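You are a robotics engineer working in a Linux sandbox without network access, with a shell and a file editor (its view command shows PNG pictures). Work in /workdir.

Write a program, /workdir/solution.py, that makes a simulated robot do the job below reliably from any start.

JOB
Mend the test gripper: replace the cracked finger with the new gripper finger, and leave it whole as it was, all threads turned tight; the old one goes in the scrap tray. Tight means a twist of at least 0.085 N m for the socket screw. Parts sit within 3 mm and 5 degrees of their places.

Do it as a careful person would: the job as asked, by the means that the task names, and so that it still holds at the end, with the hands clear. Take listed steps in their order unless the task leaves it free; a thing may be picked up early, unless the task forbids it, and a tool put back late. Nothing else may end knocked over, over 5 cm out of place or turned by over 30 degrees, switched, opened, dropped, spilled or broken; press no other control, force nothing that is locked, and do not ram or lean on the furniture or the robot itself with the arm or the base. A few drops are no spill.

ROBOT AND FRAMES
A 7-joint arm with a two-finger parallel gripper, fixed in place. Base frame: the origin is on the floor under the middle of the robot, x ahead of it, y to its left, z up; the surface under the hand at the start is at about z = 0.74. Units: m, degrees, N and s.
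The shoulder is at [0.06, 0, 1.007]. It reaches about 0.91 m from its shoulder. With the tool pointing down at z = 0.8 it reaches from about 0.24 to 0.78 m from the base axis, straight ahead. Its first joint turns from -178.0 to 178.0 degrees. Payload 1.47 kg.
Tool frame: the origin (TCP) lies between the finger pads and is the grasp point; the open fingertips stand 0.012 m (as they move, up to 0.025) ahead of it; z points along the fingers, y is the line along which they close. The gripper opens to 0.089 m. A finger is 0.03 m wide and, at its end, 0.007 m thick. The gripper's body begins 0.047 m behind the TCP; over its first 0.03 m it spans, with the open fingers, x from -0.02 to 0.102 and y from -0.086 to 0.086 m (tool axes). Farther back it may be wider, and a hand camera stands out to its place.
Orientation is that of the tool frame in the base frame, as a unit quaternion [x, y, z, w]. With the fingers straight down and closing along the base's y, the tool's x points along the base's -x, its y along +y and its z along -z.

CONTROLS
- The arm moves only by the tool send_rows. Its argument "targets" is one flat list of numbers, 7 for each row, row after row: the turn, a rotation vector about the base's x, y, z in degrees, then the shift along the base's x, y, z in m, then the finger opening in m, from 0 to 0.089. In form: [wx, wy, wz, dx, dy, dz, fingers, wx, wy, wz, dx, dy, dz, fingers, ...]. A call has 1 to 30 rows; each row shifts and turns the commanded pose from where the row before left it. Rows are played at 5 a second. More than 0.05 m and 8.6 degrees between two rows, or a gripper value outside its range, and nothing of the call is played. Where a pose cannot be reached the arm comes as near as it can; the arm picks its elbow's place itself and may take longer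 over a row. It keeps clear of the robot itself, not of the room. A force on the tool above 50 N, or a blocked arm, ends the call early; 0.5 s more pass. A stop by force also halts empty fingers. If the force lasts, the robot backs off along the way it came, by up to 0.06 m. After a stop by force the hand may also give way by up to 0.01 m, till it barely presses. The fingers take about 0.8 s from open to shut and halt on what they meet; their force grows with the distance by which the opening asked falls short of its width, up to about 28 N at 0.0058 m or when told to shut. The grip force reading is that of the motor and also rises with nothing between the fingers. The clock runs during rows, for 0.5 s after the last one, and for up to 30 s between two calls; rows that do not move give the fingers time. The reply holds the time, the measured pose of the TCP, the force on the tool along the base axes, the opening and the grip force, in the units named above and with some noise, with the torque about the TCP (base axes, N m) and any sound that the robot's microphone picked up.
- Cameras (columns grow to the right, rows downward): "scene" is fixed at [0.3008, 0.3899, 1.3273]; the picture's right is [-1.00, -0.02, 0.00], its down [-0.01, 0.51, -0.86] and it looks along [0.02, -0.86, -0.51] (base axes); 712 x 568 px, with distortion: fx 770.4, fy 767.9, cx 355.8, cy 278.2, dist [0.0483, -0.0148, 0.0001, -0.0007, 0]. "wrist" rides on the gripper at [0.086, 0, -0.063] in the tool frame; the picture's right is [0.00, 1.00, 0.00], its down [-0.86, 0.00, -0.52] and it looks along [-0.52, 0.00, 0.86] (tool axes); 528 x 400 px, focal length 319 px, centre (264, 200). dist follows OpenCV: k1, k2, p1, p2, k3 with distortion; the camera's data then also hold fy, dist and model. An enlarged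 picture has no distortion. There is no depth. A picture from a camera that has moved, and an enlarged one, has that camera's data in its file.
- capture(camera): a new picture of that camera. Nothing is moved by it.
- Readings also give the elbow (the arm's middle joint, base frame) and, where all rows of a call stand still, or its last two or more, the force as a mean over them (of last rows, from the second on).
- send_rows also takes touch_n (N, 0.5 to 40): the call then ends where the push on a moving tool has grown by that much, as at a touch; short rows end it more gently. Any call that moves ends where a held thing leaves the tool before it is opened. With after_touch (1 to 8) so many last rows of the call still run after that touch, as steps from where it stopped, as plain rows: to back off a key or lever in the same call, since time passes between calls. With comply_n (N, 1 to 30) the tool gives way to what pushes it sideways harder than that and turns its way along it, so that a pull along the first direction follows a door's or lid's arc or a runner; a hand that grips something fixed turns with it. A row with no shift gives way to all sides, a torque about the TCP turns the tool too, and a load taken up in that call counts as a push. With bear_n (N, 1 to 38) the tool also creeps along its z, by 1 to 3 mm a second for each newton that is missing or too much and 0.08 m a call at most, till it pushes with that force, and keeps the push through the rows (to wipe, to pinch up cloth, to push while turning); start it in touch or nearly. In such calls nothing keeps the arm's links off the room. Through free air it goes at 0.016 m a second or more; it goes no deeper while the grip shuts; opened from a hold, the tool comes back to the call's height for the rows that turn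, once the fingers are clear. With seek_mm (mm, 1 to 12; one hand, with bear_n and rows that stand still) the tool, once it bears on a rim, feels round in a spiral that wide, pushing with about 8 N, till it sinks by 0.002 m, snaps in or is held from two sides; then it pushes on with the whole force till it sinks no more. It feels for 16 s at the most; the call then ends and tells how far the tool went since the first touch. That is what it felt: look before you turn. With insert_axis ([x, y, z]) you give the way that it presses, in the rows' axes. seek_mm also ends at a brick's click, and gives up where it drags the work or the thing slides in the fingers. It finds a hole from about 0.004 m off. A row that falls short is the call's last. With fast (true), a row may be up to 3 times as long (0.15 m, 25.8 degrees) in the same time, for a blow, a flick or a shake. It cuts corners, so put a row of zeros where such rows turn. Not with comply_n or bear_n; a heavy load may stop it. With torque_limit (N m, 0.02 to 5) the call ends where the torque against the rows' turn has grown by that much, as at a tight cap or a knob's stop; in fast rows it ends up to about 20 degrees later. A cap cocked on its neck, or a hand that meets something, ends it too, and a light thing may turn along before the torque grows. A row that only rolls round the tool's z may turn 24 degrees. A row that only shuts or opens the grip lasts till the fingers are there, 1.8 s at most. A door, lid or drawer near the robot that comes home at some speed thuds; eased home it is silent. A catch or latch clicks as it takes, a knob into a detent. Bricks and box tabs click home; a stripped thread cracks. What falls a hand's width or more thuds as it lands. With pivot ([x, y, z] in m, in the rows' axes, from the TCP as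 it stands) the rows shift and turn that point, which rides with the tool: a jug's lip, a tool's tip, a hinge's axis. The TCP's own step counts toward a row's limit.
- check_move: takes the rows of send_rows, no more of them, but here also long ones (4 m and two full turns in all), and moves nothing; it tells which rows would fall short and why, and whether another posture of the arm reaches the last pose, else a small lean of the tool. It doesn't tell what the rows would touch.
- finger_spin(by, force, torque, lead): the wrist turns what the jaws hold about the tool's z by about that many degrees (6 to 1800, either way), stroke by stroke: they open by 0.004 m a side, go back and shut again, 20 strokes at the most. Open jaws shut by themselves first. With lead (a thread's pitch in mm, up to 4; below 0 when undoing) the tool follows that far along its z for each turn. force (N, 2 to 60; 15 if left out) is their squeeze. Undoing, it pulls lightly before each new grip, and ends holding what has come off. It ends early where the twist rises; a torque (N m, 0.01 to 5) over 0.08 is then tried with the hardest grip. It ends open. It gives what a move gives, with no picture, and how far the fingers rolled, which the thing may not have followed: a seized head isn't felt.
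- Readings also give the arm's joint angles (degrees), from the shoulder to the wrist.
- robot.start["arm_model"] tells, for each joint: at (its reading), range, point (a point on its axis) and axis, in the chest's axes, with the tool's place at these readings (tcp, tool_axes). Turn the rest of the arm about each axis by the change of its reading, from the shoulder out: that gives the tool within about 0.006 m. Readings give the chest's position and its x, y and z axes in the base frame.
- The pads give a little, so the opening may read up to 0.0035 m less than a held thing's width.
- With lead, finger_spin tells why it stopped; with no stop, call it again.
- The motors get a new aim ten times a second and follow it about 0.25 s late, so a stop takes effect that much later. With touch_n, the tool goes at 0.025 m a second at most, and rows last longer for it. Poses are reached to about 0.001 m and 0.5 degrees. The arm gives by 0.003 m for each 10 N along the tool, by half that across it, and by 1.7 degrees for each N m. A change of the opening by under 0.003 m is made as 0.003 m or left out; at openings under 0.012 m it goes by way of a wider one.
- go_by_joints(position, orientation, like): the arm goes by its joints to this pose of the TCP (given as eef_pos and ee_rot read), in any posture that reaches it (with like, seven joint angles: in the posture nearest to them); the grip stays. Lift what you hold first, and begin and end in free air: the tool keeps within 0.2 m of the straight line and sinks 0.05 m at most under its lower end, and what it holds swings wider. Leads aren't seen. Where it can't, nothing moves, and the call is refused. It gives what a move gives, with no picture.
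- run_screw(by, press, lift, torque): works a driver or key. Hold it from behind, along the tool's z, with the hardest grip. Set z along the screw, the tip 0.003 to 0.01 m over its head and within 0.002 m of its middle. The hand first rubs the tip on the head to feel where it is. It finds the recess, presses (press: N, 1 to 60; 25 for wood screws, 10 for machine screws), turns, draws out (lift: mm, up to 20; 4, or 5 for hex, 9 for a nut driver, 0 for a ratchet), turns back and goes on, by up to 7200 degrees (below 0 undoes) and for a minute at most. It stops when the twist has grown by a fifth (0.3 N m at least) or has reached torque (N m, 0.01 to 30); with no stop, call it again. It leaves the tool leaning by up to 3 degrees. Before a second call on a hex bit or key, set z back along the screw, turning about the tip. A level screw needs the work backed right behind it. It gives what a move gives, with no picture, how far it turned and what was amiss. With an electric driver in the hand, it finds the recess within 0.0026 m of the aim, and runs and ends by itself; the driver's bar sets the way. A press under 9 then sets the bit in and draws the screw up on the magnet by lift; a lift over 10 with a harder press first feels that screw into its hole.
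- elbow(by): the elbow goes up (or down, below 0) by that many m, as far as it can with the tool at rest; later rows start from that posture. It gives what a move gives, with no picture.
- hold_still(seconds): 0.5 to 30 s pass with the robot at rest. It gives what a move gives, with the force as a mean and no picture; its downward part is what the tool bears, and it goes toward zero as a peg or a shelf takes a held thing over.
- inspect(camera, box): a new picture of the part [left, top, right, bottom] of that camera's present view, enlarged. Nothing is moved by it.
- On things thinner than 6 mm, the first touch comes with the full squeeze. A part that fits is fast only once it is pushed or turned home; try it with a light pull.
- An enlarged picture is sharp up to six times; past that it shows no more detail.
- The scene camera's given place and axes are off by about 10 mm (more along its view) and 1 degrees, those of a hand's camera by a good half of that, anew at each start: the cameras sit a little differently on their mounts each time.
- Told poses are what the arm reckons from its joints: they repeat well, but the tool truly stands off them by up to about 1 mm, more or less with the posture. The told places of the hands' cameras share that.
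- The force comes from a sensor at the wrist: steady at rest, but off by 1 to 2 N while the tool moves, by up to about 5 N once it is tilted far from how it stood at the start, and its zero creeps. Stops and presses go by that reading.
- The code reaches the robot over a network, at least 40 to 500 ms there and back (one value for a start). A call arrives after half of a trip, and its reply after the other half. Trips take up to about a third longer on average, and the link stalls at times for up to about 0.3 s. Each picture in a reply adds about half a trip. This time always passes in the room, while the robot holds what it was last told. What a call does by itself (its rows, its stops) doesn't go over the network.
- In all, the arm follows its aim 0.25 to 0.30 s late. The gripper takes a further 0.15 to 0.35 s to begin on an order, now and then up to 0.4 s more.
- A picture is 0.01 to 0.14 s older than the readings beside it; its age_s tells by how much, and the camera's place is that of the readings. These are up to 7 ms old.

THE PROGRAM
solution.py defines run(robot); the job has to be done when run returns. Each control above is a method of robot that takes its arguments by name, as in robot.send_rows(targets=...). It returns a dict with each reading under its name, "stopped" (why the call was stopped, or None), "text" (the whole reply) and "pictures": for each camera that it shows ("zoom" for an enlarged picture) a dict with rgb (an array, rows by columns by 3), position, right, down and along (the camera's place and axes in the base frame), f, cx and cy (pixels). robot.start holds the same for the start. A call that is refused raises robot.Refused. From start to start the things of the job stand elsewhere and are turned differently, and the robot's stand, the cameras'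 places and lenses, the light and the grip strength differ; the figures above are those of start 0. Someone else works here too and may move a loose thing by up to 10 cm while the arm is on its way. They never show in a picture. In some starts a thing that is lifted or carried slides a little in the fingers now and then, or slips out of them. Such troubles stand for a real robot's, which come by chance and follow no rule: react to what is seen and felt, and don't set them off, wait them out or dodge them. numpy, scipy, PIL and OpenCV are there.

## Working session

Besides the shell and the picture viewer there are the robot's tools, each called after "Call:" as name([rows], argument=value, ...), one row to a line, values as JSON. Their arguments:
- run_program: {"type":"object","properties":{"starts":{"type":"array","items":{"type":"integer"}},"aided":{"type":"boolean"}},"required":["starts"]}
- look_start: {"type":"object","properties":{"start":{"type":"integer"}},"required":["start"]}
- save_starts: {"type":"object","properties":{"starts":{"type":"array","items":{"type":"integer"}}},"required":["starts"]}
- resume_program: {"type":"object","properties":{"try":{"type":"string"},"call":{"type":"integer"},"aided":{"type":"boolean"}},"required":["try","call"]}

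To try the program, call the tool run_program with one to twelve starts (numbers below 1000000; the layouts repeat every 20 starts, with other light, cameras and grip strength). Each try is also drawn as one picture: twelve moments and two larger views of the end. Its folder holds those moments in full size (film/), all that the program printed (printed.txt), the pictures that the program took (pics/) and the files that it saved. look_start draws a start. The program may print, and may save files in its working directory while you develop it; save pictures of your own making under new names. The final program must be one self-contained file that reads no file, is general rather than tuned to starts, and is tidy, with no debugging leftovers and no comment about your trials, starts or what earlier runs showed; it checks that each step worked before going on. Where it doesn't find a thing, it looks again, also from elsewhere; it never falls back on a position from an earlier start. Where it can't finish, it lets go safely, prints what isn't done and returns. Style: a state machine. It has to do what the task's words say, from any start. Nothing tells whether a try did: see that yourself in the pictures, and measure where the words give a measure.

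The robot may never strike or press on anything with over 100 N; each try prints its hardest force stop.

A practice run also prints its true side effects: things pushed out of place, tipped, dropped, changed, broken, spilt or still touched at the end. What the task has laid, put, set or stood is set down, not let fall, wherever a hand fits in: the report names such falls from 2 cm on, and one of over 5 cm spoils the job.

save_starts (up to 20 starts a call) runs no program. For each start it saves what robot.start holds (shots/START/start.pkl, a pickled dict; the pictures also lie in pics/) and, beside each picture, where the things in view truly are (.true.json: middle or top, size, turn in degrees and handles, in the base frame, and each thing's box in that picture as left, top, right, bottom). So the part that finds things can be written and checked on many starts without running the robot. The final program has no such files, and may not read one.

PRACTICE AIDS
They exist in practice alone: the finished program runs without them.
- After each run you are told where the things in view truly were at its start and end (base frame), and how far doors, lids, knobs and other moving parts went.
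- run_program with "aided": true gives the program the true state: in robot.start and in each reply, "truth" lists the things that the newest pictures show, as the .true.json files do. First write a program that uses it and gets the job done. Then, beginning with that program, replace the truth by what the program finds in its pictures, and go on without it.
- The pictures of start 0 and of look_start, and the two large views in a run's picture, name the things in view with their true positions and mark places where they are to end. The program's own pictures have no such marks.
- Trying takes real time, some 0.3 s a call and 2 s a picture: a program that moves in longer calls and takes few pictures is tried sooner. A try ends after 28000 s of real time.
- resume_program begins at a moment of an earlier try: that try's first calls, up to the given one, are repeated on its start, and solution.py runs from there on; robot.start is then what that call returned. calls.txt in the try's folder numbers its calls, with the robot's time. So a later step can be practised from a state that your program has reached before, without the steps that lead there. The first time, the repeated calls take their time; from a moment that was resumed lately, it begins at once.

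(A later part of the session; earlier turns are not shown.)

```bash
cd /workdir; cat src/a_head.py src/b_base.py src/c_cal.py src/d_fit.py
```

```text
"""Mends the test gripper: its cracked finger is swapped for the new one.

Both screws are undone with the hex key and moved over into the new finger, the cracked finger goes into the scrap
tray, the new one is laid in its channel, and the screws are turned tight. Lengths are in m, angles in degrees.
"""
from collections import Counter

import cv2
import numpy as np
from scipy.optimize import least_squares
from scipy.spatial import ConvexHull
from scipy.spatial.transform import Rotation

BENCH = 0.74            # height of the bench top
CHANNEL = 0.028         # floor of the finger's channel, over the bench
TANG = 0.010            # thickness of a finger where the screws go through it
HOLES = (-0.013, 0.013)  # where they do, along the finger
FINGER_WIDTH = 0.020
SCREW_LENGTH, HEAD, HEAD_WIDTH = 0.021, 0.006, 0.010
SOCKET = 0.0037         # how deep the key goes into a screw
PITCH = 0.001
THREAD = 1800           # a screw's turn from seated to free
KEY_LENGTH = 0.093      # from the tip to the middle of the handle
HANDLE_LENGTH, HANDLE_WIDTH = 0.056, 0.016
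KEY_REST = 0.006        # the tip's height when the key stands in its block
BLOCK_TOP, KEY_HOLE = 0.032, 0.026
TIGHT = 0.2             # N m, well above the twist that is asked for
OPEN, SHUT = 0.089, 0.0
FINGERTIP = 0.025       # ahead of the TCP, with the hand nearly shut
WRIST_LIMIT = 172


class Trouble(Exception):
    """A step did not go as planned."""


class Dropped(Trouble):
    """The thing in the hand is gone."""


# ---------------------------------------------------------------- geometry

UP = np.array([0.0, 0.0, 1.0])


def unit(v):
    return np.asarray(v, float) / np.linalg.norm(v)


def turn(axis, degrees):
    """Rotation matrix about an axis."""
    return Rotation.from_rotvec(unit(axis) * degrees, degrees=True).as_matrix()


def turn_between(start, end):
    """Rotation vector, in degrees, from one orientation to another."""
    return Rotation.from_matrix(end @ start.T).as_rotvec(degrees=True)


def heading(v):
    return float(np.degrees(np.arctan2(v[1], v[0])))


def wrap(degrees, period=360.0):
    return (degrees + period / 2) % period - period / 2


def tool_down(yaw, pitch=0.0):
    """Fingers down, tool x heading along yaw; a pitch above 0 swings the fingers towards that heading."""
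    return turn(UP, yaw) @ np.diag([1.0, -1.0, -1.0]) @ turn([0, 1, 0], pitch)


class Pose:
    """A place p and an orientation R; called with points of its own frame, it gives them in the outer one."""

    def __init__(self, p, R):
        self.p, self.R = np.array(p, float), np.array(R, float)

    @classmethod
    def flat(cls, p, yaw):
        return cls(p, turn(UP, yaw))

    def __call__(self, *points):
        return np.asarray(points if len(points) == 3 else points[0], float) @ self.R.T + self.p

    def __mul__(self, inner):
        return Pose(self(inner.p), self.R @ inner.R)

    def inverse(self):
        return Pose(-self.p @ self.R, self.R.T)

    def local(self, points):
        return (np.asarray(points, float) - self.p) @ self.R

    def shifted(self, by):
        return Pose(self.p + by, self.R)

    def nudged(self, six):
        """Turned (radians) and shifted in its own axes."""
        return self * Pose(six[3:6], Rotation.from_rotvec(six[:3]).as_matrix())

    @property
    def yaw(self):
        return heading(self.R[:, 0])


def holding(point, ahead, yaw, pitch=0.0):
    """The tool's pose that brings a point of the tool frame to a point of the room."""
    R = tool_down(yaw, pitch)
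    return Pose(point - R @ ahead, R)


class View:
    """A picture with its camera."""

    def __init__(self, picture, mount_error=np.zeros(6)):
        self.rgb = np.ascontiguousarray(picture["rgb"]).astype(np.float32)
        self.f = float(picture["f"])
        self.centre = np.array([picture["cx"], picture["cy"]], float)
        axes = np.column_stack([picture["right"], picture["down"], picture["along"]])
        self.told = Pose(picture["position"], Rotation.from_matrix(axes).as_matrix())
        self.pose = self.told.nudged(mount_error)
        self.hand = []

    def project(self, points):
        q = self.pose.local(points)
        return q[..., :2] / np.maximum(q[..., 2:], 1e-3) * self.f + self.centre

    def ray(self, pixels):
        q = (np.asarray(pixels, float) - self.centre) / self.f
        return np.concatenate([q, np.ones(q.shape[:-1] + (1,))], -1) @ self.pose.R.T

    def on_level(self, pixels, z):
        ray = self.ray(pixels)
        return self.pose.p + ray * (z - self.pose.p[2]) / ray[..., 2:]

    def shows(self, points):
        """Which points lie in the picture, and not behind the hand."""
        pixels = self.project(points)
        inside = np.all((pixels > 3) & (pixels < np.array(self.rgb.shape[1::-1]) - 4), axis=-1)
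        for part in self.hand:
            inside &= ~part.hides(points, self.pose.p)
        return inside

    def sample(self, points, image=None):
        return sample(self.rgb if image is None else image, self.project(points))


def sample(image, pixels):
    """Values of an image at a two-dimensional array of pixels."""
    pixels = pixels.astype(np.float32)
    return cv2.remap(image, pixels[..., 0], pixels[..., 1], cv2.INTER_LINEAR, borderMode=cv2.BORDER_CONSTANT)


def level_grid(frame, half, step):
    """Points on a frame's xy plane, laid out as a picture: columns along its x, rows along its y."""
    x, y = (np.arange(-round(h / step), round(h / step) + 1) * step for h in half)
    return frame(np.stack(np.broadcast_arrays(x[None, :], y[:, None], 0.0), -1))


def grey(rgb):
    return rgb @ np.float32([0.3, 0.5, 0.2])


def blur(image, sigma):
    return cv2.GaussianBlur(image, (0, 0), sigma)

# ---------------------------------------------------------------- the hand camera's mount

PATCH_STEP = 0.0003


def lettering_patch(view, frame, half):
    grid = level_grid(frame, half, PATCH_STEP)
    return blur(grey(view.sample(grid)), 1.5), grid


def fit_mount(views, guess):
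    """Finds the hand camera's mounting error from several views of the lettering on the gripper's body.

    Gives the error, the lettering's frame and the worst misfit in m.
    """
    error, frame = np.zeros(6), guess
    marks = np.array([[x, y, 0.0] for x in (-0.003, 0.003) for y in (-0.025, 0.025)])
    for _ in range(3):
        for view in views:
            view.pose = view.told.nudged(error)
        patch, grid = lettering_patch(views[0], frame, (0.022, 0.046))
        ink = cv2.boxFilter(np.clip(patch - blur(patch, 8), 0, None), -1, (26, 190))[110:-110, 40:-40]
        frame = Pose(grid[110:-110, 40:-40].reshape(-1, 3)[ink.argmax()], frame.R)
        template, _ = lettering_patch(views[0], frame, (0.008, 0.034))
        in_template = marks[:, :2] / PATCH_STEP + (np.array(template.shape[::-1]) - 1) / 2
        seen = []
        for view in views:
            patch, grid = lettering_patch(view, frame, (0.024, 0.050))
            corner = cv2.minMaxLoc(cv2.matchTemplate(patch, template, cv2.TM_CCOEFF_NORMED))[3]
            warp = np.float32([[1, 0, corner[0]], [0, 1, corner[1]]])
            try:
                likeness, warp = cv2.findTransformECC(template, patch, warp, cv2.MOTION_AFFINE, (3, 60, 1e-6), None, 1)
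            except cv2.error:
                continue
            if likeness > 0.8:
                found = (in_template @ warp[:, :2].T + warp[:, 2]) * PATCH_STEP
                seen.append((view, view.project(grid[0, 0] + found @ frame.R[:, :2].T)))

        def misfit(x):
            spots = []
            for view, pixels in seen:
                view.pose = view.told.nudged(x[:6])
                spots.append(view.on_level(pixels, x[6])[:, :2])
            spread = np.array(spots) - np.mean(spots, 0)
            return np.r_[spread.ravel(), 0.3 * (x[6] - guess.p[2]), 0.003 * x[:6]] * 1000

        solved = least_squares(misfit, np.r_[error, frame.p[2]], x_scale=1e-3)
        error = solved.x[:6]
        frame = Pose([*frame.p[:2], solved.x[6]], frame.R)
    worst = np.abs(misfit(solved.x)[:-7]).max() / 1000 if len(seen) >= len(views) - 1 else 1.0
    return error, frame, worst

# ---------------------------------------------------------------- fitting shapes to pictures

def box(x, y, z):
    return np.array([[a, b, c] for a in x for b in y for c in z], float)


def prism(radius, z, sides=24, at=(0.0, 0.0), start=0.0):
    angles = np.radians(start + np.arange(sides) * 360.0 / sides)
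    return np.array([[at[0] + radius * np.cos(a), at[1] + radius * np.sin(a), c] for c in z for a in angles])


def rounded_box(half, radius, z):
    angles = np.radians([0, 45, 90])
    corner = np.array([[np.cos(a) * np.cos(b), np.sin(a) * np.cos(b), np.sin(b)] for a in angles for b in angles])
    corner = np.array(half) - radius + radius * corner
    return np.concatenate([corner * signs for signs in box((-1, 1), (-1, 1), (-1, 1))]) + [0, 0, z]


def cue(rgb, look):
    """A measure that is high on things of that look; steel mirrors what is near, so any change counts for it."""
    r, g, b = np.moveaxis(np.log(rgb + 12), -1, 0)
    if look == "steel":
        return np.stack([2 * (r - g), b - g, (r + g + b) / 6], -1)
    return {"red": r - g, "blue": b - r, "dark": -(r + g + b) / 3}[look]


class Part:
    """A convex piece of a thing. Its outline is looked for if it has a look; unless flat, it hides what is behind."""

    def __init__(self, look, corners):
        self.look, self.corners = look, np.array(corners, float)
        self.walls = None
        if np.linalg.matrix_rank(self.corners - self.corners[0], 1e-6) == 3:
            self.walls = np.unique(ConvexHull(self.corners).equations.round(6), axis=0)

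    def hides(self, points, eye):
        start = points @ self.walls[:, :3].T + self.walls[:, 3] + 0.0002
        rate = (eye - points) @ self.walls[:, :3].T
        crossing = -start / np.where(np.abs(rate) < 1e-9, 1e-9, rate)
        return np.where(rate <= -1e-9, crossing, 0).max(1) < np.where(rate > -1e-9, crossing, 1).min(1)


def outline(view, pose, parts, spacing=4.0):
    """Points along a shape's outline in a view: for each part its look, its points and their outward normals."""
    eye, found = pose.local(view.pose.p), []
    for part in parts:
        if part.look is None:
            continue
        pixels = view.project(pose(part.corners)).astype(np.float32)
        order = cv2.convexHull(pixels, returnPoints=False).ravel()
        corners, sides = part.corners[order], np.roll(pixels[order], -1, 0) - pixels[order]
        lengths = np.linalg.norm(sides, axis=1) + 1e-6
        ends = np.cumsum(lengths)
        along = np.arange(spacing / 2, ends[-1], max(spacing, ends[-1] / 250))
        i = np.searchsorted(ends, along)
        share = (1 - (ends[i] - along) / lengths[i])[:, None]
        points = corners[i] * (1 - share) + np.roll(corners, -1, 0)[i] * share
        normals = np.column_stack([sides[i, 1], -sides[i, 0]]) / lengths[i, None]
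        keep = view.shows(pose(points))
        for other in parts:
            if other is not part and other.walls is not None and len(points):
                keep &= ~other.hides(points, eye)
        if keep.any():
            found.append((part.look, points[keep], normals[keep]))
    return found


def find_edges(view, look, pixels, normals, reach):
    """Looks for an edge along each normal; gives how far out it lies (pixels) and how strong it is."""
    offsets = np.arange(-round(2 * reach) - 6, round(2 * reach) + 7) / 2
    tangents = normals[:, ::-1] * [1, -1]
    profile = sum(sample(view.rgb, (pixels + t * tangents)[:, None] + offsets[:, None] * normals[:, None])
                  for t in (-2, -1, 0, 1, 2)) / 5
    measure = cue(profile, look)
    drop = (measure[:, :-6] + measure[:, 1:-5] - measure[:, 5:-1] - measure[:, 6:]) / 2
    drop = np.linalg.norm(drop, axis=-1) if drop.ndim == 3 else drop
    offsets = offsets[3:-3]
    summit = (drop >= np.roll(drop, 1, 1)) & (drop >= np.roll(drop, -1, 1)) & (np.abs(offsets) <= reach)
    best = (drop * summit * np.exp(-0.5 * (offsets / reach) ** 2)).argmax(1)
    rows = np.arange(len(best))
    steep = np.linalg.norm(profile[:, 5:-1] - profile[:, 1:-5], axis=-1) * (np.abs(offsets - offsets[best, None]) < 2)
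    steep = np.clip(steep - 0.6 * steep.max(1, keepdims=True), 0, None) + 1e-9
    return steep @ offsets / steep.sum(1), (drop * summit)[rows, best]


def fit_shape(views, parts, place, count, reach, prior=None):
    """Moves a shape onto the edges that the views show.

    place(x) gives its pose for `count` numbers that start at 0, and prior(x) may add misfits in m. The edges are
    looked for within `reach` (m) at first. Gives the pose and the share of the outline that lies on edges.
    """
    x = np.zeros(count)
    spans = [reach, reach]
    while spans[-1] > 0.0008:
        spans.append(spans[-1] * 0.6)
    for span in spans:
        pose, seen = place(x), []
        for view in views:
            for look, points, normals in outline(view, pose, parts):
                pixel = np.median(view.pose.local(pose(points))[:, 2]) / view.f
                at = view.project(pose(points))
                out, strength = find_edges(view, look, at, normals, max(2.0, span / pixel))
                weight = np.clip(strength / 0.08 - 0.3, 0, 1)
                seen.append((view, points, normals, (at * normals).sum(1) + out, weight, pixel))
        if not seen:
            return pose, 0.0

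        def misfit(x):
            pose = place(x)
            return np.concatenate([((view.project(pose(points)) * normals).sum(1) - edge) * pixel
                                   for view, points, normals, edge, _, pixel in seen])

        def slopes(function):
            return np.column_stack([(function(x + d) - function(x)) / 1e-5 for d in np.eye(count) * 1e-5])

        weight = np.concatenate([s[4] for s in seen])
        off, slope = misfit(x), slopes(misfit)
        extra, extra_slope = (prior(x), slopes(prior)) if prior else (np.zeros(0), np.zeros((0, count)))
        change = np.zeros(count)
        for _ in range(6):
            w = weight / (1 + ((off + slope @ change) / (span / 4)) ** 2)
            normal = slope.T @ (slope * w[:, None]) + extra_slope.T @ extra_slope + 1e-5 * np.eye(count)
            change = -np.linalg.solve(normal, slope.T @ (w * off) + extra_slope.T @ extra)
        x = x + change
    limit = np.concatenate([np.full(len(s[1]), max(0.0004, 1.2 * s[5])) for s in seen])
    return place(x), float(np.mean((np.abs(misfit(x)) < limit) & (weight > 0.3)))
```

```bash
cd /workdir; cat src/e_shapes.py src/f_find.py src/g_arm.py
```

```text
# ---------------------------------------------------------------- the things' shapes

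def key_shape():
    """The T-handled key: origin at its tip, z up the shaft, x along the handle."""
    shaft = np.r_[prism(0.0028, (0.0006, KEY_LENGTH), 6, start=30), prism(0.0023, [0], 6, start=30)]
    neck = np.r_[prism(0.007, [KEY_LENGTH - 0.008], 12), prism(0.0045, [KEY_LENGTH - 0.021], 12)]
    handle = rounded_box((HANDLE_LENGTH / 2, HANDLE_WIDTH / 2, 0.009), 0.004, KEY_LENGTH)
    return [Part("red", handle), Part("dark", shaft), Part(None, neck)]


def screw_shape(x=0.0, z=0.0):
    """A screw, head and shank: its tip stands at (x, 0, z)."""
    top = z + SCREW_LENGTH
    shank = np.r_[prism(0.003, (z + 0.0006, top - HEAD), at=(x, 0)), prism(0.0024, [z], at=(x, 0))]
    head = np.r_[prism(HEAD_WIDTH / 2, (top - HEAD + 0.0005, top - 0.0006), at=(x, 0)),
                 prism(HEAD_WIDTH / 2 - 0.0005, (top - HEAD, top), at=(x, 0))]
    return [Part("dark", head), Part("steel", shank)]


def finger_shape(pad_look, screws=()):
    """A gripper finger: origin on its foot between the holes, x towards the tang's end, the pad on the +y side."""
    plan = [(-0.027, -0.0098), (-0.040, -0.0098), (-0.0993, 0.0045), (-0.0993, 0.0098), (-0.027, 0.0098)]
    parts = [Part(None, box((-0.027, 0.025), (-0.01, 0.01), (0, TANG))),
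             Part(None, [(x, y, z) for x, y in plan for z in (0, 0.02)]),
             Part("steel", box((-0.027, 0.0248), (-0.0098, 0.0098), [TANG])),
             Part("steel", [(x, y, 0.02) for x, y in plan]),
             Part(pad_look, box((-0.098, -0.060), (0.0098, 0.0148), (0.001, 0.019)))]
    for x in HOLES:
        parts += screw_shape(x) if x in screws else [Part("dark", prism(0.0034, [TANG], at=(x, 0)))]
    return parts


def block_shape():
    """The key's block: origin on the bench under its middle, x towards the key's hole."""
    holes = [Part("dark", prism(0.0035, [BLOCK_TOP], at=(x, 0))) for x in (KEY_HOLE, -0.010, -0.036)]
    return holes + [Part(look, box((-0.052, 0.052), (-0.024, 0.024), z))
                    for look, z in (("red", (0, BLOCK_TOP)), ("steel", [BLOCK_TOP]))]


def tray_shape():
    corners = [prism(radius, [z], 12, at=(x, y)) for radius, z in ((0.005, 0), (0.007, 0.027))
               for x in (-0.067, 0.067) for y in (-0.042, 0.042)]
    return [Part("red", np.concatenate(corners))]


def gripper_shape():
    """The test gripper: origin on the bench between the screws, x towards its black body."""
    return [Part("steel", box((-0.106, 0.134), (-0.046, 0.114), [0.006])),
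            Part(None, box((-0.106, 0.134), (-0.046, 0.114), (0, 0.005))),
            Part(None, box((0.030, 0.075), (-0.021, 0.089), (0, 0.052))),
            Part(None, box((0.075, 0.125), (-0.002, 0.070), (0, 0.067))),
            Part(None, box((-0.100, 0.030), (0.054, 0.082), (0, 0.048))),
            Part(None, box((-0.100, 0.030), (-0.014, 0.014), (0, 0.049))),
            Part(None, box((-0.092, 0.030), (-0.025, 0.082), (0, 0.03)))]


def backdrop_shape(front):
    """The room that is left to the leaflet, which leans back from `front` on, and to the wall beside the bench."""
    leaflet = [box((front + 0.03 * i, 0.45), (-0.3, 0.3), (0, 0.06 + 0.065 * i)) for i in range(4)]
    return [Part(None, corners) for corners in leaflet + [box((-0.4, 0.4), (-0.45, -0.345), (0, 0.25))]]


def hand_shape(gap):
    """The robot's hand in the tool frame, as boxes: three for each finger, then the body and the camera."""
    tip, boxes = np.interp(gap, [0.035, 0.05, 0.07, OPEN], [FINGERTIP, 0.0235, 0.019, 0.012]), []
    for side in (-1, 1):
        boxes += [box((-0.0155, 0.0155), side * (gap / 2 + np.array([0, 0.007])), (tip - 0.045, tip)),
                  box((-0.013, 0.013), side * (gap / 2 + np.array([0.005, 0.016])), (tip - 0.06, tip - 0.012)),
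                  box((-0.016, 0.016), side * np.array([gap / 2, max(0.06, gap / 2 + 0.042)]), (-0.07, tip - 0.05))]
    return boxes + [box((-0.026, 0.026), (-0.052, 0.052), (-0.14, -0.047)),
                    box((0.03, 0.104), (-0.02, 0.02), (-0.1, -0.047)),
                    box((-0.06, 0.04), (-0.045, 0.045), (-0.14, -0.085))]


def ringed(colour, half, gap, z):
    """Marks for a rectangle of one colour with none of it round about."""
    (x, y), near, far = half, gap, gap + 0.01
    sides = [((-x - far, -x - near), (-y, y)), ((x + near, x + far), (-y, y)),
             ((-x, x), (-y - far, -y - near)), ((-x, x), (y + near, y + far))]
    return [(colour, 3, (-x, x), (-y, y), z)] + [(colour, -0.5, xs, ys, z) for xs, ys in sides]


GRIPPER_MARKS = [("bench", -2, (-0.104, 0.132), (-0.044, 0.112), 0.006),
                 ("bench", 0.7, (-0.135, -0.112), (-0.044, 0.112), 0.0),
                 ("bench", 0.7, (-0.104, 0.132), (0.120, 0.145), 0.0),
                 ("bench", 0.7, (-0.104, 0.132), (-0.075, -0.052), 0.0),
                 ("dark", 1.5, (0.032, 0.073), (-0.019, 0.087), 0.052),
                 ("dark", 1, (-0.060, 0.030), (0.061, 0.077), 0.048),
                 ("dark", -0.5, (0.089, 0.103), (0.0, 0.068), 0.066),
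                 ("blue", 0.5, (-0.097, -0.062), (0.054, 0.060), 0.048),
                 ("red", 1, (-0.090, 0.048), (0.160, 0.248), 0.015)]
FINGER_MARKS = [("blue", 2, (-0.097, -0.061), (0.010, 0.015), 0.018),
                ("bench", -1, (-0.026, 0.024), (-0.008, 0.008), 0.010),
                ("bench", -1, (-0.065, -0.028), (-0.004, 0.008), 0.020),
                ("bench", 0.5, (-0.100, 0.025), (-0.026, -0.014), 0.010),
                ("bench", 0.5, (-0.055, 0.025), (0.014, 0.026), 0.010),
                ("bench", 0.3, (0.029, 0.040), (-0.010, 0.010), 0.010)]
BLOCK_MARKS = ringed("cream", (0.050, 0.022), 0.008, BLOCK_TOP)
STOWED_KEY_MARKS = [("red", 1.5, (KEY_HOLE - 0.006, KEY_HOLE + 0.006), (-0.024, 0.024), KEY_REST + KEY_LENGTH)]
TRAY_MARKS = ringed("red", (0.072, 0.047), 0.008, 0.028)

# ---------------------------------------------------------------- searching pictures for things

def colour_maps(view):
    """For each kind of colour, a picture from -1 (not that colour) to 1; 0 where the hand is in the way."""
    r, g, b = np.moveaxis(np.log(blur(view.rgb, 0.8) + 12), -1, 0)
    greenness = g - (r + b) / 2
    bench = (greenness > 0.08) & (greenness < 0.2) & (g >= np.median(g) - 0.3)
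    if bench.sum() < 500:
        bench = greenness >= np.percentile(greenness, 95)
    warm, cool, light = (m - np.median(m[bench]) for m in (r - g, b - g, g))
    maps = {"bench": np.minimum((0.065 - np.abs(warm)) / 0.025, (0.2 - np.abs(cool)) / 0.05),
            "red": (warm - 0.5) / 0.1,
            "blue": (b - r - 0.35) / 0.15,
            "dark": (-light - 0.3) / 0.15,
            "cream": np.minimum.reduce([(warm - 0.08) / 0.03, (0.35 - warm) / 0.05, (light + 0.3) / 0.15])}
    seen = np.ones(g.shape, np.uint8)
    for part in view.hand:
        corners = part.corners[view.pose.local(part.corners)[:, 2] > 0.01]
        if len(corners) > 2:
            cv2.fillConvexPoly(seen, cv2.convexHull(np.int32(view.project(corners))), 0)
    seen = cv2.erode(seen, np.ones((9, 9), np.uint8))
    return {name: np.float32(np.clip(m, -1, 1) * seen) for name, m in maps.items()}


def find_pattern(views, marks, around, half, step, yaws, allowed=None):
    """Searches level places within `half` of a point for a pattern; gives its frame on the bench and a score up to 1.

    Each mark is (colour, weight, x range, y range, height over the bench). allowed(points) may rule places out.
    """
    size = int(max(np.hypot(x, y) for _, _, xs, ys, _ in marks for x in xs for y in ys) / step) + 2
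    grid = level_grid(Pose([around[0], around[1], BENCH], np.eye(3)), [half + size * step] * 2, step)
    maps, layers = [colour_maps(view) for view in views], {}
    for colour, z in {(mark[0], mark[4]) for mark in marks}:
        layer = sum(view.sample(grid + z * UP, blur(m[colour], 0.3 * step * view.f / (view.pose.p[2] - BENCH)))
                    for view, m in zip(views, maps))
        layers[colour, z] = np.clip(layer, -1, 1)
    places = grid[size:-size, size:-size]
    barred = ~allowed(places) if allowed else np.zeros(places.shape[:2], bool)
    best = (-1.0, Pose.flat(places[0, 0], 0))
    for yaw in yaws:
        kernels = {key: np.zeros((2 * size + 1,) * 2, np.float32) for key in layers}
        for colour, weight, xs, ys, z in marks:
            corners = (box(xs, ys, [0])[[0, 1, 3, 2]] @ turn(UP, yaw).T)[:, :2] / step + size
            area = cv2.fillConvexPoly(np.zeros_like(kernels[colour, z]), np.int32(corners * 16), 1.0, shift=4)
            kernels[colour, z] += weight * area / area.sum()
        score = sum(cv2.matchTemplate(layers[key], kernels[key], cv2.TM_CCORR) for key in layers)
        score = np.where(barred, -1, blur(score, 1.0) / sum(abs(mark[1]) for mark in marks))
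        if score.max() > best[0]:
            best = (float(score.max()), Pose.flat(places.reshape(-1, 3)[score.argmax()], yaw))
    return best[1], best[0]


def search(views, marks, around, half, step, period=360, allowed=None):
    """find_pattern over all headings, and then more finely near the best."""
    rough, _ = find_pattern(views, marks, around, half, step, np.arange(0, period, 10), allowed)
    return find_pattern(views, marks, rough.p, 2 * step, step / 3, rough.yaw + np.arange(-8, 9, 2))

# ---------------------------------------------------------------- the arm and its camera

class Arm:
    """Moves the tool. Raises when a move ends in a way that was not asked for."""

    def __init__(self, robot):
        self.robot, start, model = robot, robot.start, robot.start["arm_model"]
        chest = Pose(start["chest position"], np.transpose(start["chest axes"]))
        self.joints = list(zip(chest(np.array(model["point"])), np.array(model["axis"]) @ chest.R.T, model["at"]))
        self.limits = np.transpose(model["range"])
        self.home = chest * Pose(model["tcp"], Rotation.from_matrix(np.transpose(model["tool_axes"])).as_matrix())
        self.opening = min(OPEN, start["finger_gap"])
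        self.held_width = None
        self.note(start)

    def note(self, reply, aim=None):
        """Takes in a reply. Rows start from the commanded pose, so that is kept track of beside the measured one."""
        self.pose = Pose(reply["eef_pos"], Rotation.from_quat(reply["ee_rot"]).as_matrix())
        self.force, self.torque = np.array(reply["ft_force"]), np.array(reply["wrist_torque"])
        self.gap, self.wrist = reply["finger_gap"], reply["joint angles"][6]
        if aim is None or np.linalg.norm(aim.p - self.pose.p) > 0.0015:
            self.aim = self.pose
        else:
            halfway = Rotation.from_rotvec(turn_between(aim.R, self.pose.R) / 2, degrees=True).as_matrix()
            self.aim = Pose((aim.p + self.pose.p) / 2, halfway @ aim.R)

    def play(self, steps, **options):
        """Plays steps of (turn, shift); tells whether a stop that was asked for ended them."""
        if len(steps) > 30:
            return self.play(steps[:30], **options) or self.play(steps[30:], **options)
        targets = [float(value) for spin, shift in steps for value in (*spin, *shift, self.opening)]
        reply, aim = self.robot.send_rows(targets=targets, **options), self.aim
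        for spin, shift in steps:
            aim = Pose(aim.p + shift, Rotation.from_rotvec(spin, degrees=True).as_matrix() @ aim.R)
        stop = reply["stopped"] or ""
        self.note(reply, None if stop or "bear_n" in options else aim)
        if self.held_width and ("left the tool" in stop or self.gap < self.held_width - 0.0035):
            raise Dropped("it slipped out of the fingers")
        if "out of reach" in reply["text"]:
            raise Trouble("a pose was out of reach")
        if stop and "asked" not in stop:
            raise Trouble(stop)
        return bool(stop)

    def bearing(self, point):
        return heading(np.asarray(point) - self.joints[0][0])

    def path(self, start, goal, step):
        """Poses along a straight line, one for each row; the wrist turns the way that keeps it in its range."""
        before, after = self.bearing(start.p), self.bearing(goal.p)
        swing = wrap(after - before) - wrap(after - goal.yaw) + wrap(before - start.yaw)
        lean = turn(UP, -start.yaw) @ start.R
        tilt = turn_between(lean, turn(UP, -goal.yaw) @ goal.R)
        rows = max(np.linalg.norm(goal.p - start.p) / step, np.hypot(swing, np.linalg.norm(tilt)) / 7.5, 1)
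        return [Pose(start.p + share * (goal.p - start.p), turn(UP, start.yaw + share * swing)
                     @ Rotation.from_rotvec(share * tilt, degrees=True).as_matrix() @ lean)
                for share in np.linspace(0, 1, int(np.ceil(rows)) + 1)]

    def move(self, *goals, step=0.03, touch=None):
        """Goes straight from pose to pose; with touch (N), tells whether it met something on the way."""
        poses = [self.aim]
        for goal in goals:
            poses += self.path(poses[-1], goal, step)[1:]
        steps = [(turn_between(a.R, b.R), b.p - a.p) for a, b in zip(poses, poses[1:])]
        return self.play(steps, **({"touch_n": touch} if touch else {}))

    def shift(self, by, step=0.02, touch=None):
        return self.move(self.aim.shifted(by), step=step, touch=touch)

    def settle(self, goal):
        """Goes to a pose nearby as exactly as the joints' steps allow."""
        self.move(goal, step=0.02)
        for _ in range(3):
            miss = (goal.p - self.pose.p) * [1, 1, 0]
            if np.linalg.norm(miss) < 0.0005:
                break
            self.shift(0.8 * miss)

    def twist(self, degrees, per_row, **options):
        """Turns about the vertical, anticlockwise from above; rows over 8 degrees need an upright tool."""
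        rows = int(np.ceil(abs(degrees) / per_row)) or 1
        axis = UP if per_row <= 8 else -self.aim.R[:, 2]
        return self.play([(axis * degrees / rows, np.zeros(3))] * rows, **options)

    def wrist_room(self, sense):
        """How far the wrist can still turn, anticlockwise (+1) or clockwise (-1)."""
        return WRIST_LIMIT + sense * self.wrist

    def grip(self, width):
        """Shuts the hand; tells whether it then holds something of that width."""
        self.opening = SHUT
        self.play([(np.zeros(3), np.zeros(3))])
        self.held_width = width if -0.003 < self.gap - width < 0.002 else None
        return self.held_width is not None

    def open(self, opening):
        self.opening, self.held_width = opening, None
        if abs(self.gap - opening) > 0.003:
            self.play([(np.zeros(3), np.zeros(3))])

    def unwind(self, goal):
        """Goes to a pose high over the bench, ending with the elbow up and the forearm untwisted."""
        self.play([(np.zeros(3), (goal.p - self.aim.p) / 20)] * 20)
        bearing = self.bearing(goal.p)
        like = [bearing, 0.0, 0.0, 105.0, 0.0, 75.0, wrap(bearing - goal.yaw)]
        self.note(self.robot.go_by_joints(position=goal.p.tolist(), like=like,
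                                          orientation=Rotation.from_matrix(goal.R).as_quat().tolist()))

    def posture(self, goal):
        """Joint angles that reach a pose with the elbow up, or None."""
        bearing = self.bearing(goal.p)
        angles = np.array([bearing, 10, 0, 115, 0, 55, wrap(bearing - goal.yaw)])
        ease = np.array([1, 1, 0.1, 1, 1, 1, 1])
        for _ in range(25):
            link, axes = Pose(np.zeros(3), np.eye(3)), []
            for (point, axis, zero), angle in zip(self.joints, angles):
                axes.append((link(point), link.R @ axis))
                swing = turn(axis, angle - zero)
                link = link * Pose(point - swing @ point, swing)
            tool = link * self.home
            miss = np.r_[goal.p - tool.p, 0.3 * np.radians(turn_between(tool.R, goal.R))]
            if np.linalg.norm(miss) < 0.0005:
                return angles
            slopes = np.column_stack([np.r_[np.cross(axis, tool.p - point), 0.3 * axis] for point, axis in axes]) * ease
            change = np.degrees(slopes.T @ np.linalg.solve(slopes @ slopes.T + 1e-4 * np.eye(6), miss)) * ease
            angles = np.clip(angles + change * min(1, 25 / np.abs(change).max()), *self.limits)
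        return None

    def reaches(self, *goals):
        """Whether the poses can be taken with some reach to spare and the wrist well away from lying straight."""
        for goal in goals:
            angles = self.posture(goal.shifted(turn(UP, self.bearing(goal.p)) @ [0.006, 0, 0]))
            if angles is None or angles[5] < 10 or abs(angles[4]) > 75 or abs(angles[6]) > WRIST_LIMIT - 3:
                return False
        return True


class Eye:
    """The hand's camera."""

    def __init__(self, robot, arm):
        self.robot, self.arm = robot, arm
        self.whole = View(robot.start["pictures"]["wrist"])
        self.mount = arm.pose.inverse() * self.whole.told
        self.error = np.zeros(6)

    @property
    def pose(self):
        return (self.arm.pose * self.mount).nudged(self.error)

    def look(self, at=None, width=None):
        """A new view: the whole picture, or an enlarged one that spans `width` at a point."""
        if at is None:
            picture = self.robot.capture(camera="wrist")["pictures"]["wrist"]
        else:
            self.whole.pose = self.pose
            full = np.array(self.whole.rgb.shape[1::-1])
            size = full * np.clip(width / self.whole.pose.local(at)[2] * self.whole.f / full[0], 1 / 6, 0.95)
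            corner = np.clip(self.whole.project(at) - size / 2, 0, full - size)
            frame = [int(value) for value in (*corner, *(corner + size))]
            picture = self.robot.inspect(camera="wrist", box=frame)["pictures"]["zoom"]
        view = View(picture, self.error)
        view.hand = [Part(None, self.arm.pose(corners)) for corners in hand_shape(self.arm.gap)[:6]]
        return view
```

```bash
cd /workdir; cat src/h_place.py src/i_key.py
```

```text
# ---------------------------------------------------------------- the things on the bench

class Thing:
    """A thing with its looks, its pose as last known, and a word for where it is."""

    def __init__(self, name, place, shape, marks=None):
        self.name, self.place, self.shape, self.marks = name, place, shape, marks
        self.pose = None


def cloud(boxes):
    """Points that fill the bounds of each set of corners."""
    grids = [np.meshgrid(*(np.linspace(low, high, int((high - low) / 0.009) + 2) for low, high in zip(c.min(0), c.max(0))))
             for c in boxes]
    return np.concatenate([np.stack(grid, -1).reshape(-1, 3) for grid in grids])


def along_sight(eye, pose, z):
    """A pose moved along the line on which it is seen, to where it has a given z."""
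    return Pose(eye + (pose.p - eye) * (z - eye[2]) / (pose.p - eye)[2], pose.R)


class Skyline:
    """How high things reach over each spot of the bench, with a little room round them."""

    def __init__(self, things):
        heights = np.full((1000, 1000), BENCH, np.float32)
        solids = [thing.pose(part.corners) for thing in things for part in thing.shape]
        for corners in sorted(solids, key=lambda corners: corners[:, 2].max()):
            cv2.fillConvexPoly(heights, cv2.convexHull(self.cells(corners)), float(corners[:, 2].max()))
        self.heights = cv2.dilate(heights, np.ones((5, 5), np.uint8))

    @staticmethod
    def cells(points):
        return np.int32(np.clip(points[:, :2] / 0.002 + 500.5, 0, 999))

    def headroom(self, points):
        columns, rows = self.cells(points).T
        return float(np.min(points[:, 2] - self.heights[rows, columns]))


class Workplace:
    """What is known of the bench, with the moves and looks that all steps share."""

    def __init__(self, robot):
        self.robot = robot
        self.arm = Arm(robot)
        self.eye = Eye(robot, self.arm)
        self.gripper = Thing("the test gripper", "bench", gripper_shape(), GRIPPER_MARKS)
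        self.backdrop = Thing("the backdrop", "bench", backdrop_shape(0.16))
        self.tray = Thing("the scrap tray", "bench", tray_shape(), TRAY_MARKS)
        self.block = Thing("the key's block", "bench", block_shape(), BLOCK_MARKS)
        self.key = Thing("the hex key", "block", key_shape())
        self.old = Thing("the cracked finger", "channel", finger_shape(None))
        self.new = Thing("the new finger", "bench", finger_shape("blue"), FINGER_MARKS)
        self.screws = {x: Thing(f"the {side} screw", "seated", screw_shape()) for x, side in zip(HOLES, ("front", "rear"))}
        self.things = [self.gripper, self.backdrop, self.tray, self.block, self.key, self.old, self.new,
                       *self.screws.values()]
        self.held = None    # the thing in the hand
        self.hold = None    # its pose in the tool frame

    @property
    def frame(self):
        return self.gripper.pose

    # ---- moving

    def skyline(self, but=None):
        return Skyline([t for t in self.things if t.pose is not None and t is not but and t is not self.held])

    def fitting(self, opening, but=None):
        """A test of whether the arm reaches some poses with the hand clear of all things but one."""
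        skyline, hand = self.skyline(but), cloud(hand_shape(opening))
        return lambda *poses: all(skyline.headroom(pose(hand)) > 0.002 for pose in poses) and self.arm.reaches(*poses)

    def travel(self, goal):
        """Goes to a pose in free air, lifting the hand and what it holds over whatever is in between."""
        skyline, points = self.skyline(), cloud(hand_shape(self.arm.gap))
        if self.held:
            points = np.r_[points, self.hold(cloud([part.corners for part in self.held.shape]))]
        poses = self.arm.path(self.arm.aim, goal, 0.02)
        lifts = np.array([max(0.0, 0.008 - skyline.headroom(pose(points))) for pose in poses])
        heights = np.array([pose.p[2] for pose in poses]) + lifts
        heights = np.maximum.reduce([heights, np.r_[heights[1:], 0] * (np.r_[lifts[1:], 0] > 0),
                                     np.r_[0, heights[:-1]] * (np.r_[0, lifts[:-1]] > 0)])
        heights = np.minimum(np.maximum.accumulate(heights), np.maximum.accumulate(heights[::-1])[::-1])
        self.arm.move(*(Pose([*pose.p[:2], z], pose.R) for pose, z in zip(poses, heights)), goal)

    def tool_for(self, pose):
        """Where the tool has to be for the held thing to take a pose."""
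        return pose * self.hold.inverse()

    def held_pose(self):
        return self.arm.pose * self.hold

    def grasp(self, thing, width):
        if not self.arm.grip(width):
            raise Trouble(f"the fingers did not get hold of {thing.name}")
        self.held, self.hold = thing, self.arm.pose.inverse() * thing.pose
        thing.place = "hand"

    def release(self, place, opening):
        self.held.pose, self.held.place = self.held_pose(), place
        self.held = None
        self.arm.open(opening)

    def lower(self, pose, start=0.005):
        """Lowers the held thing from just over a pose until it touches; gives how high over that pose it stopped."""
        self.arm.settle(self.tool_for(pose.shifted(start * UP)))
        self.arm.shift(-(start + 0.006) * UP, step=0.003, touch=3)
        return self.held_pose().p[2] - pose.p[2]

    def touched_at(self, level):
        """The held thing's tip touches a known level: that settles how far along its line of sight it is."""
        self.hold = self.arm.pose.inverse() * along_sight(self.eye.pose.p, self.held_pose(), level)

    # ---- looking

    def look(self, at=None, width=None):
        """A view in which the held thing counts as part of the hand."""
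        view = self.eye.look(at, width)
        if self.held:
            view.hand += [Part(None, self.held_pose()(p.corners)) for p in self.held.shape if p.walls is not None]
        return view

    def overview(self):
        """Two views of the whole work area."""
        if not self.held:
            self.arm.open(OPEN)
        views = []
        for side in (0.03, -0.14):
            self.travel(Pose(self.frame(-0.05, side, 0.31), tool_down(self.frame.yaw, 28)))
            views.append(self.look())
        return views

    def find(self, thing, views):
        """Searches views for a thing that stands on the bench beside the test gripper."""
        def beside(points):
            return np.any(np.abs(self.frame.local(points)[..., :2] - [0.014, 0.034]) > [0.12, 0.08], axis=-1)

        with_key = thing is self.block and self.key.place == "block"
        rough, score = search(views, thing.marks + STOWED_KEY_MARKS * with_key, self.frame.p, 0.32, 0.0025, 360, beside)
        if score < 0.5:
            raise Trouble(f"{thing.name} is not to be seen")
        if thing is self.block and not with_key:
            rough = Pose.flat(rough.p, thing.pose.yaw + wrap(rough.yaw - thing.pose.yaw, 180))
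        thing.pose, _ = self.fit_flat(views, thing.shape, rough, 0.005)
        if with_key:
            self.key.pose = self.key_at_rest()
            self.backdrop.shape = backdrop_shape(max(0.16, self.frame.local(thing.pose.p)[0] + 0.06))

    def key_at_rest(self):
        yaw = self.frame.yaw + wrap(self.block.pose.yaw + 90 - self.frame.yaw, 180)
        return Pose.flat(self.block.pose(KEY_HOLE, 0, KEY_REST), yaw)

    @staticmethod
    def fit_flat(views, shape, guess, reach):
        return fit_shape(views, shape, lambda x: guess.nudged([0, 0, x[0], x[1], x[2], 0]), 3, reach)

    def confirm(self, thing, middle, width):
        """Measures a thing from close by. If it is not where it was, it is searched for and the step starts anew."""
        pose, share = self.fit_flat([self.look(thing.pose(middle), width)], thing.shape, thing.pose, 0.004)
        if share < 0.55:
            self.find(thing, self.overview())
            raise Trouble(f"{thing.name} was not where it had been")
        thing.pose = pose

    def see_held(self, width):
        """Measures the held thing, which can slide between the pads; gives its pose in the tool frame."""
        def fit(views, start, reach):
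            pose, share = fit_shape(views, self.held.shape, lambda x: self.arm.pose.nudged(x) * start, 6, reach,
                                    lambda x: np.array([0.5, 0.02, 0.5, 0.05, 5, 0.05]) * x)
            return self.arm.pose.inverse() * pose, share

        views = [self.eye.look()]
        hold, share = fit(views, self.hold, 0.004)
        if share < 0.7:
            slides = [Pose([x, 0, z], turn([0, 1, 0], a)) for x in (-0.01, 0, 0.01) for z in (-0.008, 0, 0.008, 0.016)
                      for a in (-10, 0, 10)]
            hold, share = max([(hold, share + 0.05)] + [fit(views, slide * self.hold, 0.006) for slide in slides],
                              key=lambda found: found[1])
        views.append(self.eye.look(self.arm.pose(hold.p), width))
        starts = [hold, self.hold] + [Pose(np.zeros(3), turn([0, 1, 0], a)) * hold for a in (-2, 2)]
        hold, share = max((fit(views, start, 0.003) for start in starts), key=lambda found: found[1])
        if share < 0.4:
            raise Trouble(f"{self.held.name} cannot be made out in the hand")
        unmoved = along_sight(self.arm.pose.local(self.eye.pose.p), hold, self.hold.p[2])
        return unmoved if abs(hold.p[2] - self.hold.p[2]) < 0.004 else hold

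# ---------------------------------------------------------------- working the screws with the key

UNDO, DO_UP = 1, -1     # senses of turning, anticlockwise from above
KEY_GRIP = Pose([0, 0, KEY_LENGTH], np.diag([1.0, -1.0, -1.0]))    # the usual hold: tool frame in the key's frame
SEAT = BENCH + CHANNEL + TANG + HEAD    # top of a seated screw
FREE = THREAD / 360 * PITCH             # how much higher a free one stands


def key_grip(key, flip=0, pitch=0):
    """The tool's pose for holding the key by its handle."""
    return key * KEY_GRIP * Pose(np.zeros(3), turn(UP, flip) @ turn([0, 1, 0], pitch))


class Driver:
    """Turns a screw stroke by stroke. Between strokes the key stands in the socket while the hand swings back."""

    def __init__(self, work, screw, sense):
        self.work, self.arm, self.screw, self.sense = work, work.arm, screw, sense
        self.top = screw.pose(0, 0, SCREW_LENGTH)
        self.turned = 0.0

    def socket(self):
        """Where the key's tip should be by now."""
        top = np.clip(self.top[2] + self.sense * self.turned / 360 * PITCH, SEAT, SEAT + FREE)
        return np.array([*self.top[:2], top - SOCKET])

    def headings(self):
        """The longest run of headings, in the sense of turning, that the key can take over the screw."""
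        fits, runs = self.work.fitting(HANDLE_WIDTH), [[]]
        along = self.work.hold.yaw
        for offset in range(-165, 166, 15):
            yaw = self.arm.bearing(self.top) + self.sense * offset - along
            if fits(*(self.work.tool_for(Pose.flat(self.top + z * UP, yaw)) for z in (-0.005, 0.015))):
                runs[-1].append(yaw)
            else:
                runs.append([])
        run = max(runs, key=len)
        if len(run) < 6:
            raise Trouble("there is no room to turn the key")
        return run

    def gauge(self, headings):
        """Finds the key's tip by a look, and by a touch on the finger between the screws."""
        work = self.work
        yaw = min(headings, key=lambda yaw: abs(wrap(yaw + work.hold.yaw - work.frame.yaw - 90)))
        spot = Pose.flat(work.frame(0, 0, CHANNEL + TANG), yaw)
        work.travel(work.tool_for(Pose(work.frame(0, -0.04, 0.065), spot.R)))
        work.hold = work.see_held(0.05)
        work.travel(work.tool_for(spot.shifted(0.021 * UP)))
        miss = work.lower(spot)
        if abs(miss) < 0.0045:
            work.touched_at(spot.p[2])
        self.arm.shift(0.02 * UP)
        if abs(miss) >= 0.0045:
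            raise Trouble("the key's tip was not where it seemed")

    def swing(self, degrees):
        """Turns the key about its tip while pressing it down; tells whether the twist rose."""
        for done in np.arange(0, degrees, 150):
            pivot = self.work.held_pose().p - self.arm.pose.p
            if self.arm.twist(self.sense * min(150, degrees - done), 7.5, bear_n=4, insert_axis=[0, 0, -1],
                              pivot=pivot.tolist(), torque_limit=0.12):
                return True
        return False

    def enter(self):
        """Sets the key on the screw and turns it until it has sunk into the socket, and on to the stroke's end."""
        work, headings = self.work, self.headings()
        self.gauge(headings)
        for offset in ((0, 0), (0.0008, 0), (-0.0008, 0), (0, 0.0008), (0, -0.0008)):
            start = Pose.flat(self.top + work.frame.R[:, :2] @ offset, headings[0])
            work.travel(work.tool_for(start.shifted(0.016 * UP)))
            self.arm.settle(work.tool_for(start.shifted(0.003 * UP)))
            self.arm.play([(np.zeros(3), np.zeros(3))] * 3, bear_n=4, insert_axis=[0, 0, -1])
            left = abs(headings[-1] - headings[0])
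            while left > 0:
                stiff = self.swing(min(left, 75))
                left -= 75
                depth = self.top[2] - work.held_pose().p[2]
                if 0.0027 < depth < 0.0058:
                    if left > 0 and not stiff:
                        self.swing(left)
                        self.turned += left
                    if np.linalg.norm(work.see_held(0.05).p - work.hold.p) < 0.005:
                        return
                if not 0.0003 < depth < 0.0027:
                    break
            self.arm.shift(0.012 * UP)
            if not -0.0015 < depth < 0.0027:
                break
        raise Trouble(f"the key did not go into {self.screw.name}")

    def let_go(self):
        """Leaves the key standing and raises the hand clear of it."""
        self.work.release("socket", OPEN)
        self.arm.move(Pose(self.socket() + (KEY_LENGTH + 0.03) * UP, tool_down(self.arm.pose.yaw)))

    def regrip(self, skew):
        """Takes hold of the handle as far back as the wrist goes; the closing jaws may turn it by up to `skew`."""
        work, arm, sense = self.work, self.arm, self.sense
        self.let_go()

        def swing_back():
            room = arm.wrist_room(-sense)
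            ahead = (sense * (arm.pose.yaw - work.key.pose.yaw) - room) % 180
            back = room if ahead <= skew else room - (180 - ahead)
            if abs(back) > 3:
                arm.twist(-sense * back, 24)

        swing_back()
        key = work.see_standing_key(self.socket(), SOCKET)
        leaning = key.R[2, 2] < np.cos(np.radians(5))
        skew = 0 if leaning else skew
        swing_back()
        upright = Pose.flat(self.socket(), key.yaw + wrap(arm.pose.yaw - key.yaw, 180))
        if leaning:
            grip = key_grip(key, wrap(arm.pose.yaw - upright.yaw))
            arm.move(grip.nudged([0, 0, 0, 0, 0, -0.03]), grip, step=0.01)
            work.grasp(work.key, HANDLE_WIDTH)
            arm.move(work.tool_for(upright), step=0.004)
        else:
            arm.move(Pose(self.socket() + KEY_LENGTH * UP, tool_down(arm.pose.yaw)), step=0.015)
            work.key.pose = upright
            work.grasp(work.key, HANDLE_WIDTH)
        self.turned += sense * wrap(upright.yaw - key.yaw)

    def stroke(self, per_row, limit):
        """Turns as far as the wrist goes; tells whether the twist rose by `limit` before."""
        wrist = self.arm.wrist
        stiff = self.arm.twist(self.sense * self.arm.wrist_room(self.sense), per_row, bear_n=3, torque_limit=limit)
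        self.turned += abs(self.arm.wrist - wrist)
        return stiff

    def undo(self):
        needed = (SEAT + FREE - self.top[2]) / PITCH * 360 + 150
        while self.turned < needed:
            self.regrip(26)
            self.stroke(24, 0.35)

    def do_up(self):
        """Runs the screw in, more gently near its seat, and then pulls it tight."""
        brisk = (self.top[2] - SEAT) / PITCH * 360 - 450
        while self.turned < brisk + 1800:
            early = self.turned < brisk
            self.regrip(26 if early else 0)
            if self.stroke(24 if early else 12, 0.12):
                for _ in range(8):
                    if abs(self.arm.torque[2]) < TIGHT and self.arm.wrist_room(self.sense) > 0:
                        self.arm.twist(self.sense * 4, 4)
                if abs(self.arm.torque[2]) >= TIGHT:
                    return
        raise Trouble(f"{self.screw.name} does not come tight")

    def withdraw(self, homeward):
        """Draws the key out. If it goes back to its block next, it is first taken in a hold that reaches there."""
        work = self.work
        if homeward and not work.reaches_block(work.hold):
            self.let_go()
            self.arm.twist(wrap(work.key.pose.yaw - self.arm.bearing(self.top), 180) + self.arm.wrist, 24)
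            key, fits = work.see_standing_key(self.socket(), SOCKET), work.fitting(0.045, but=work.key)
            grips = [key_grip(key, flip, pitch) for pitch in KEY_PITCHES for flip in (0, 180)]
            work.take_handle(first(grips, lambda grip: fits(grip) and work.reaches_block(grip.inverse() * key)))
            self.arm.move(work.tool_for(Pose.flat(self.socket(), key.yaw)), step=0.004)
        elif abs(self.arm.torque[2]) > 0.05:
            self.arm.twist(-self.sense * 6, 6)
        self.arm.shift(0.016 * UP, step=0.005)
```

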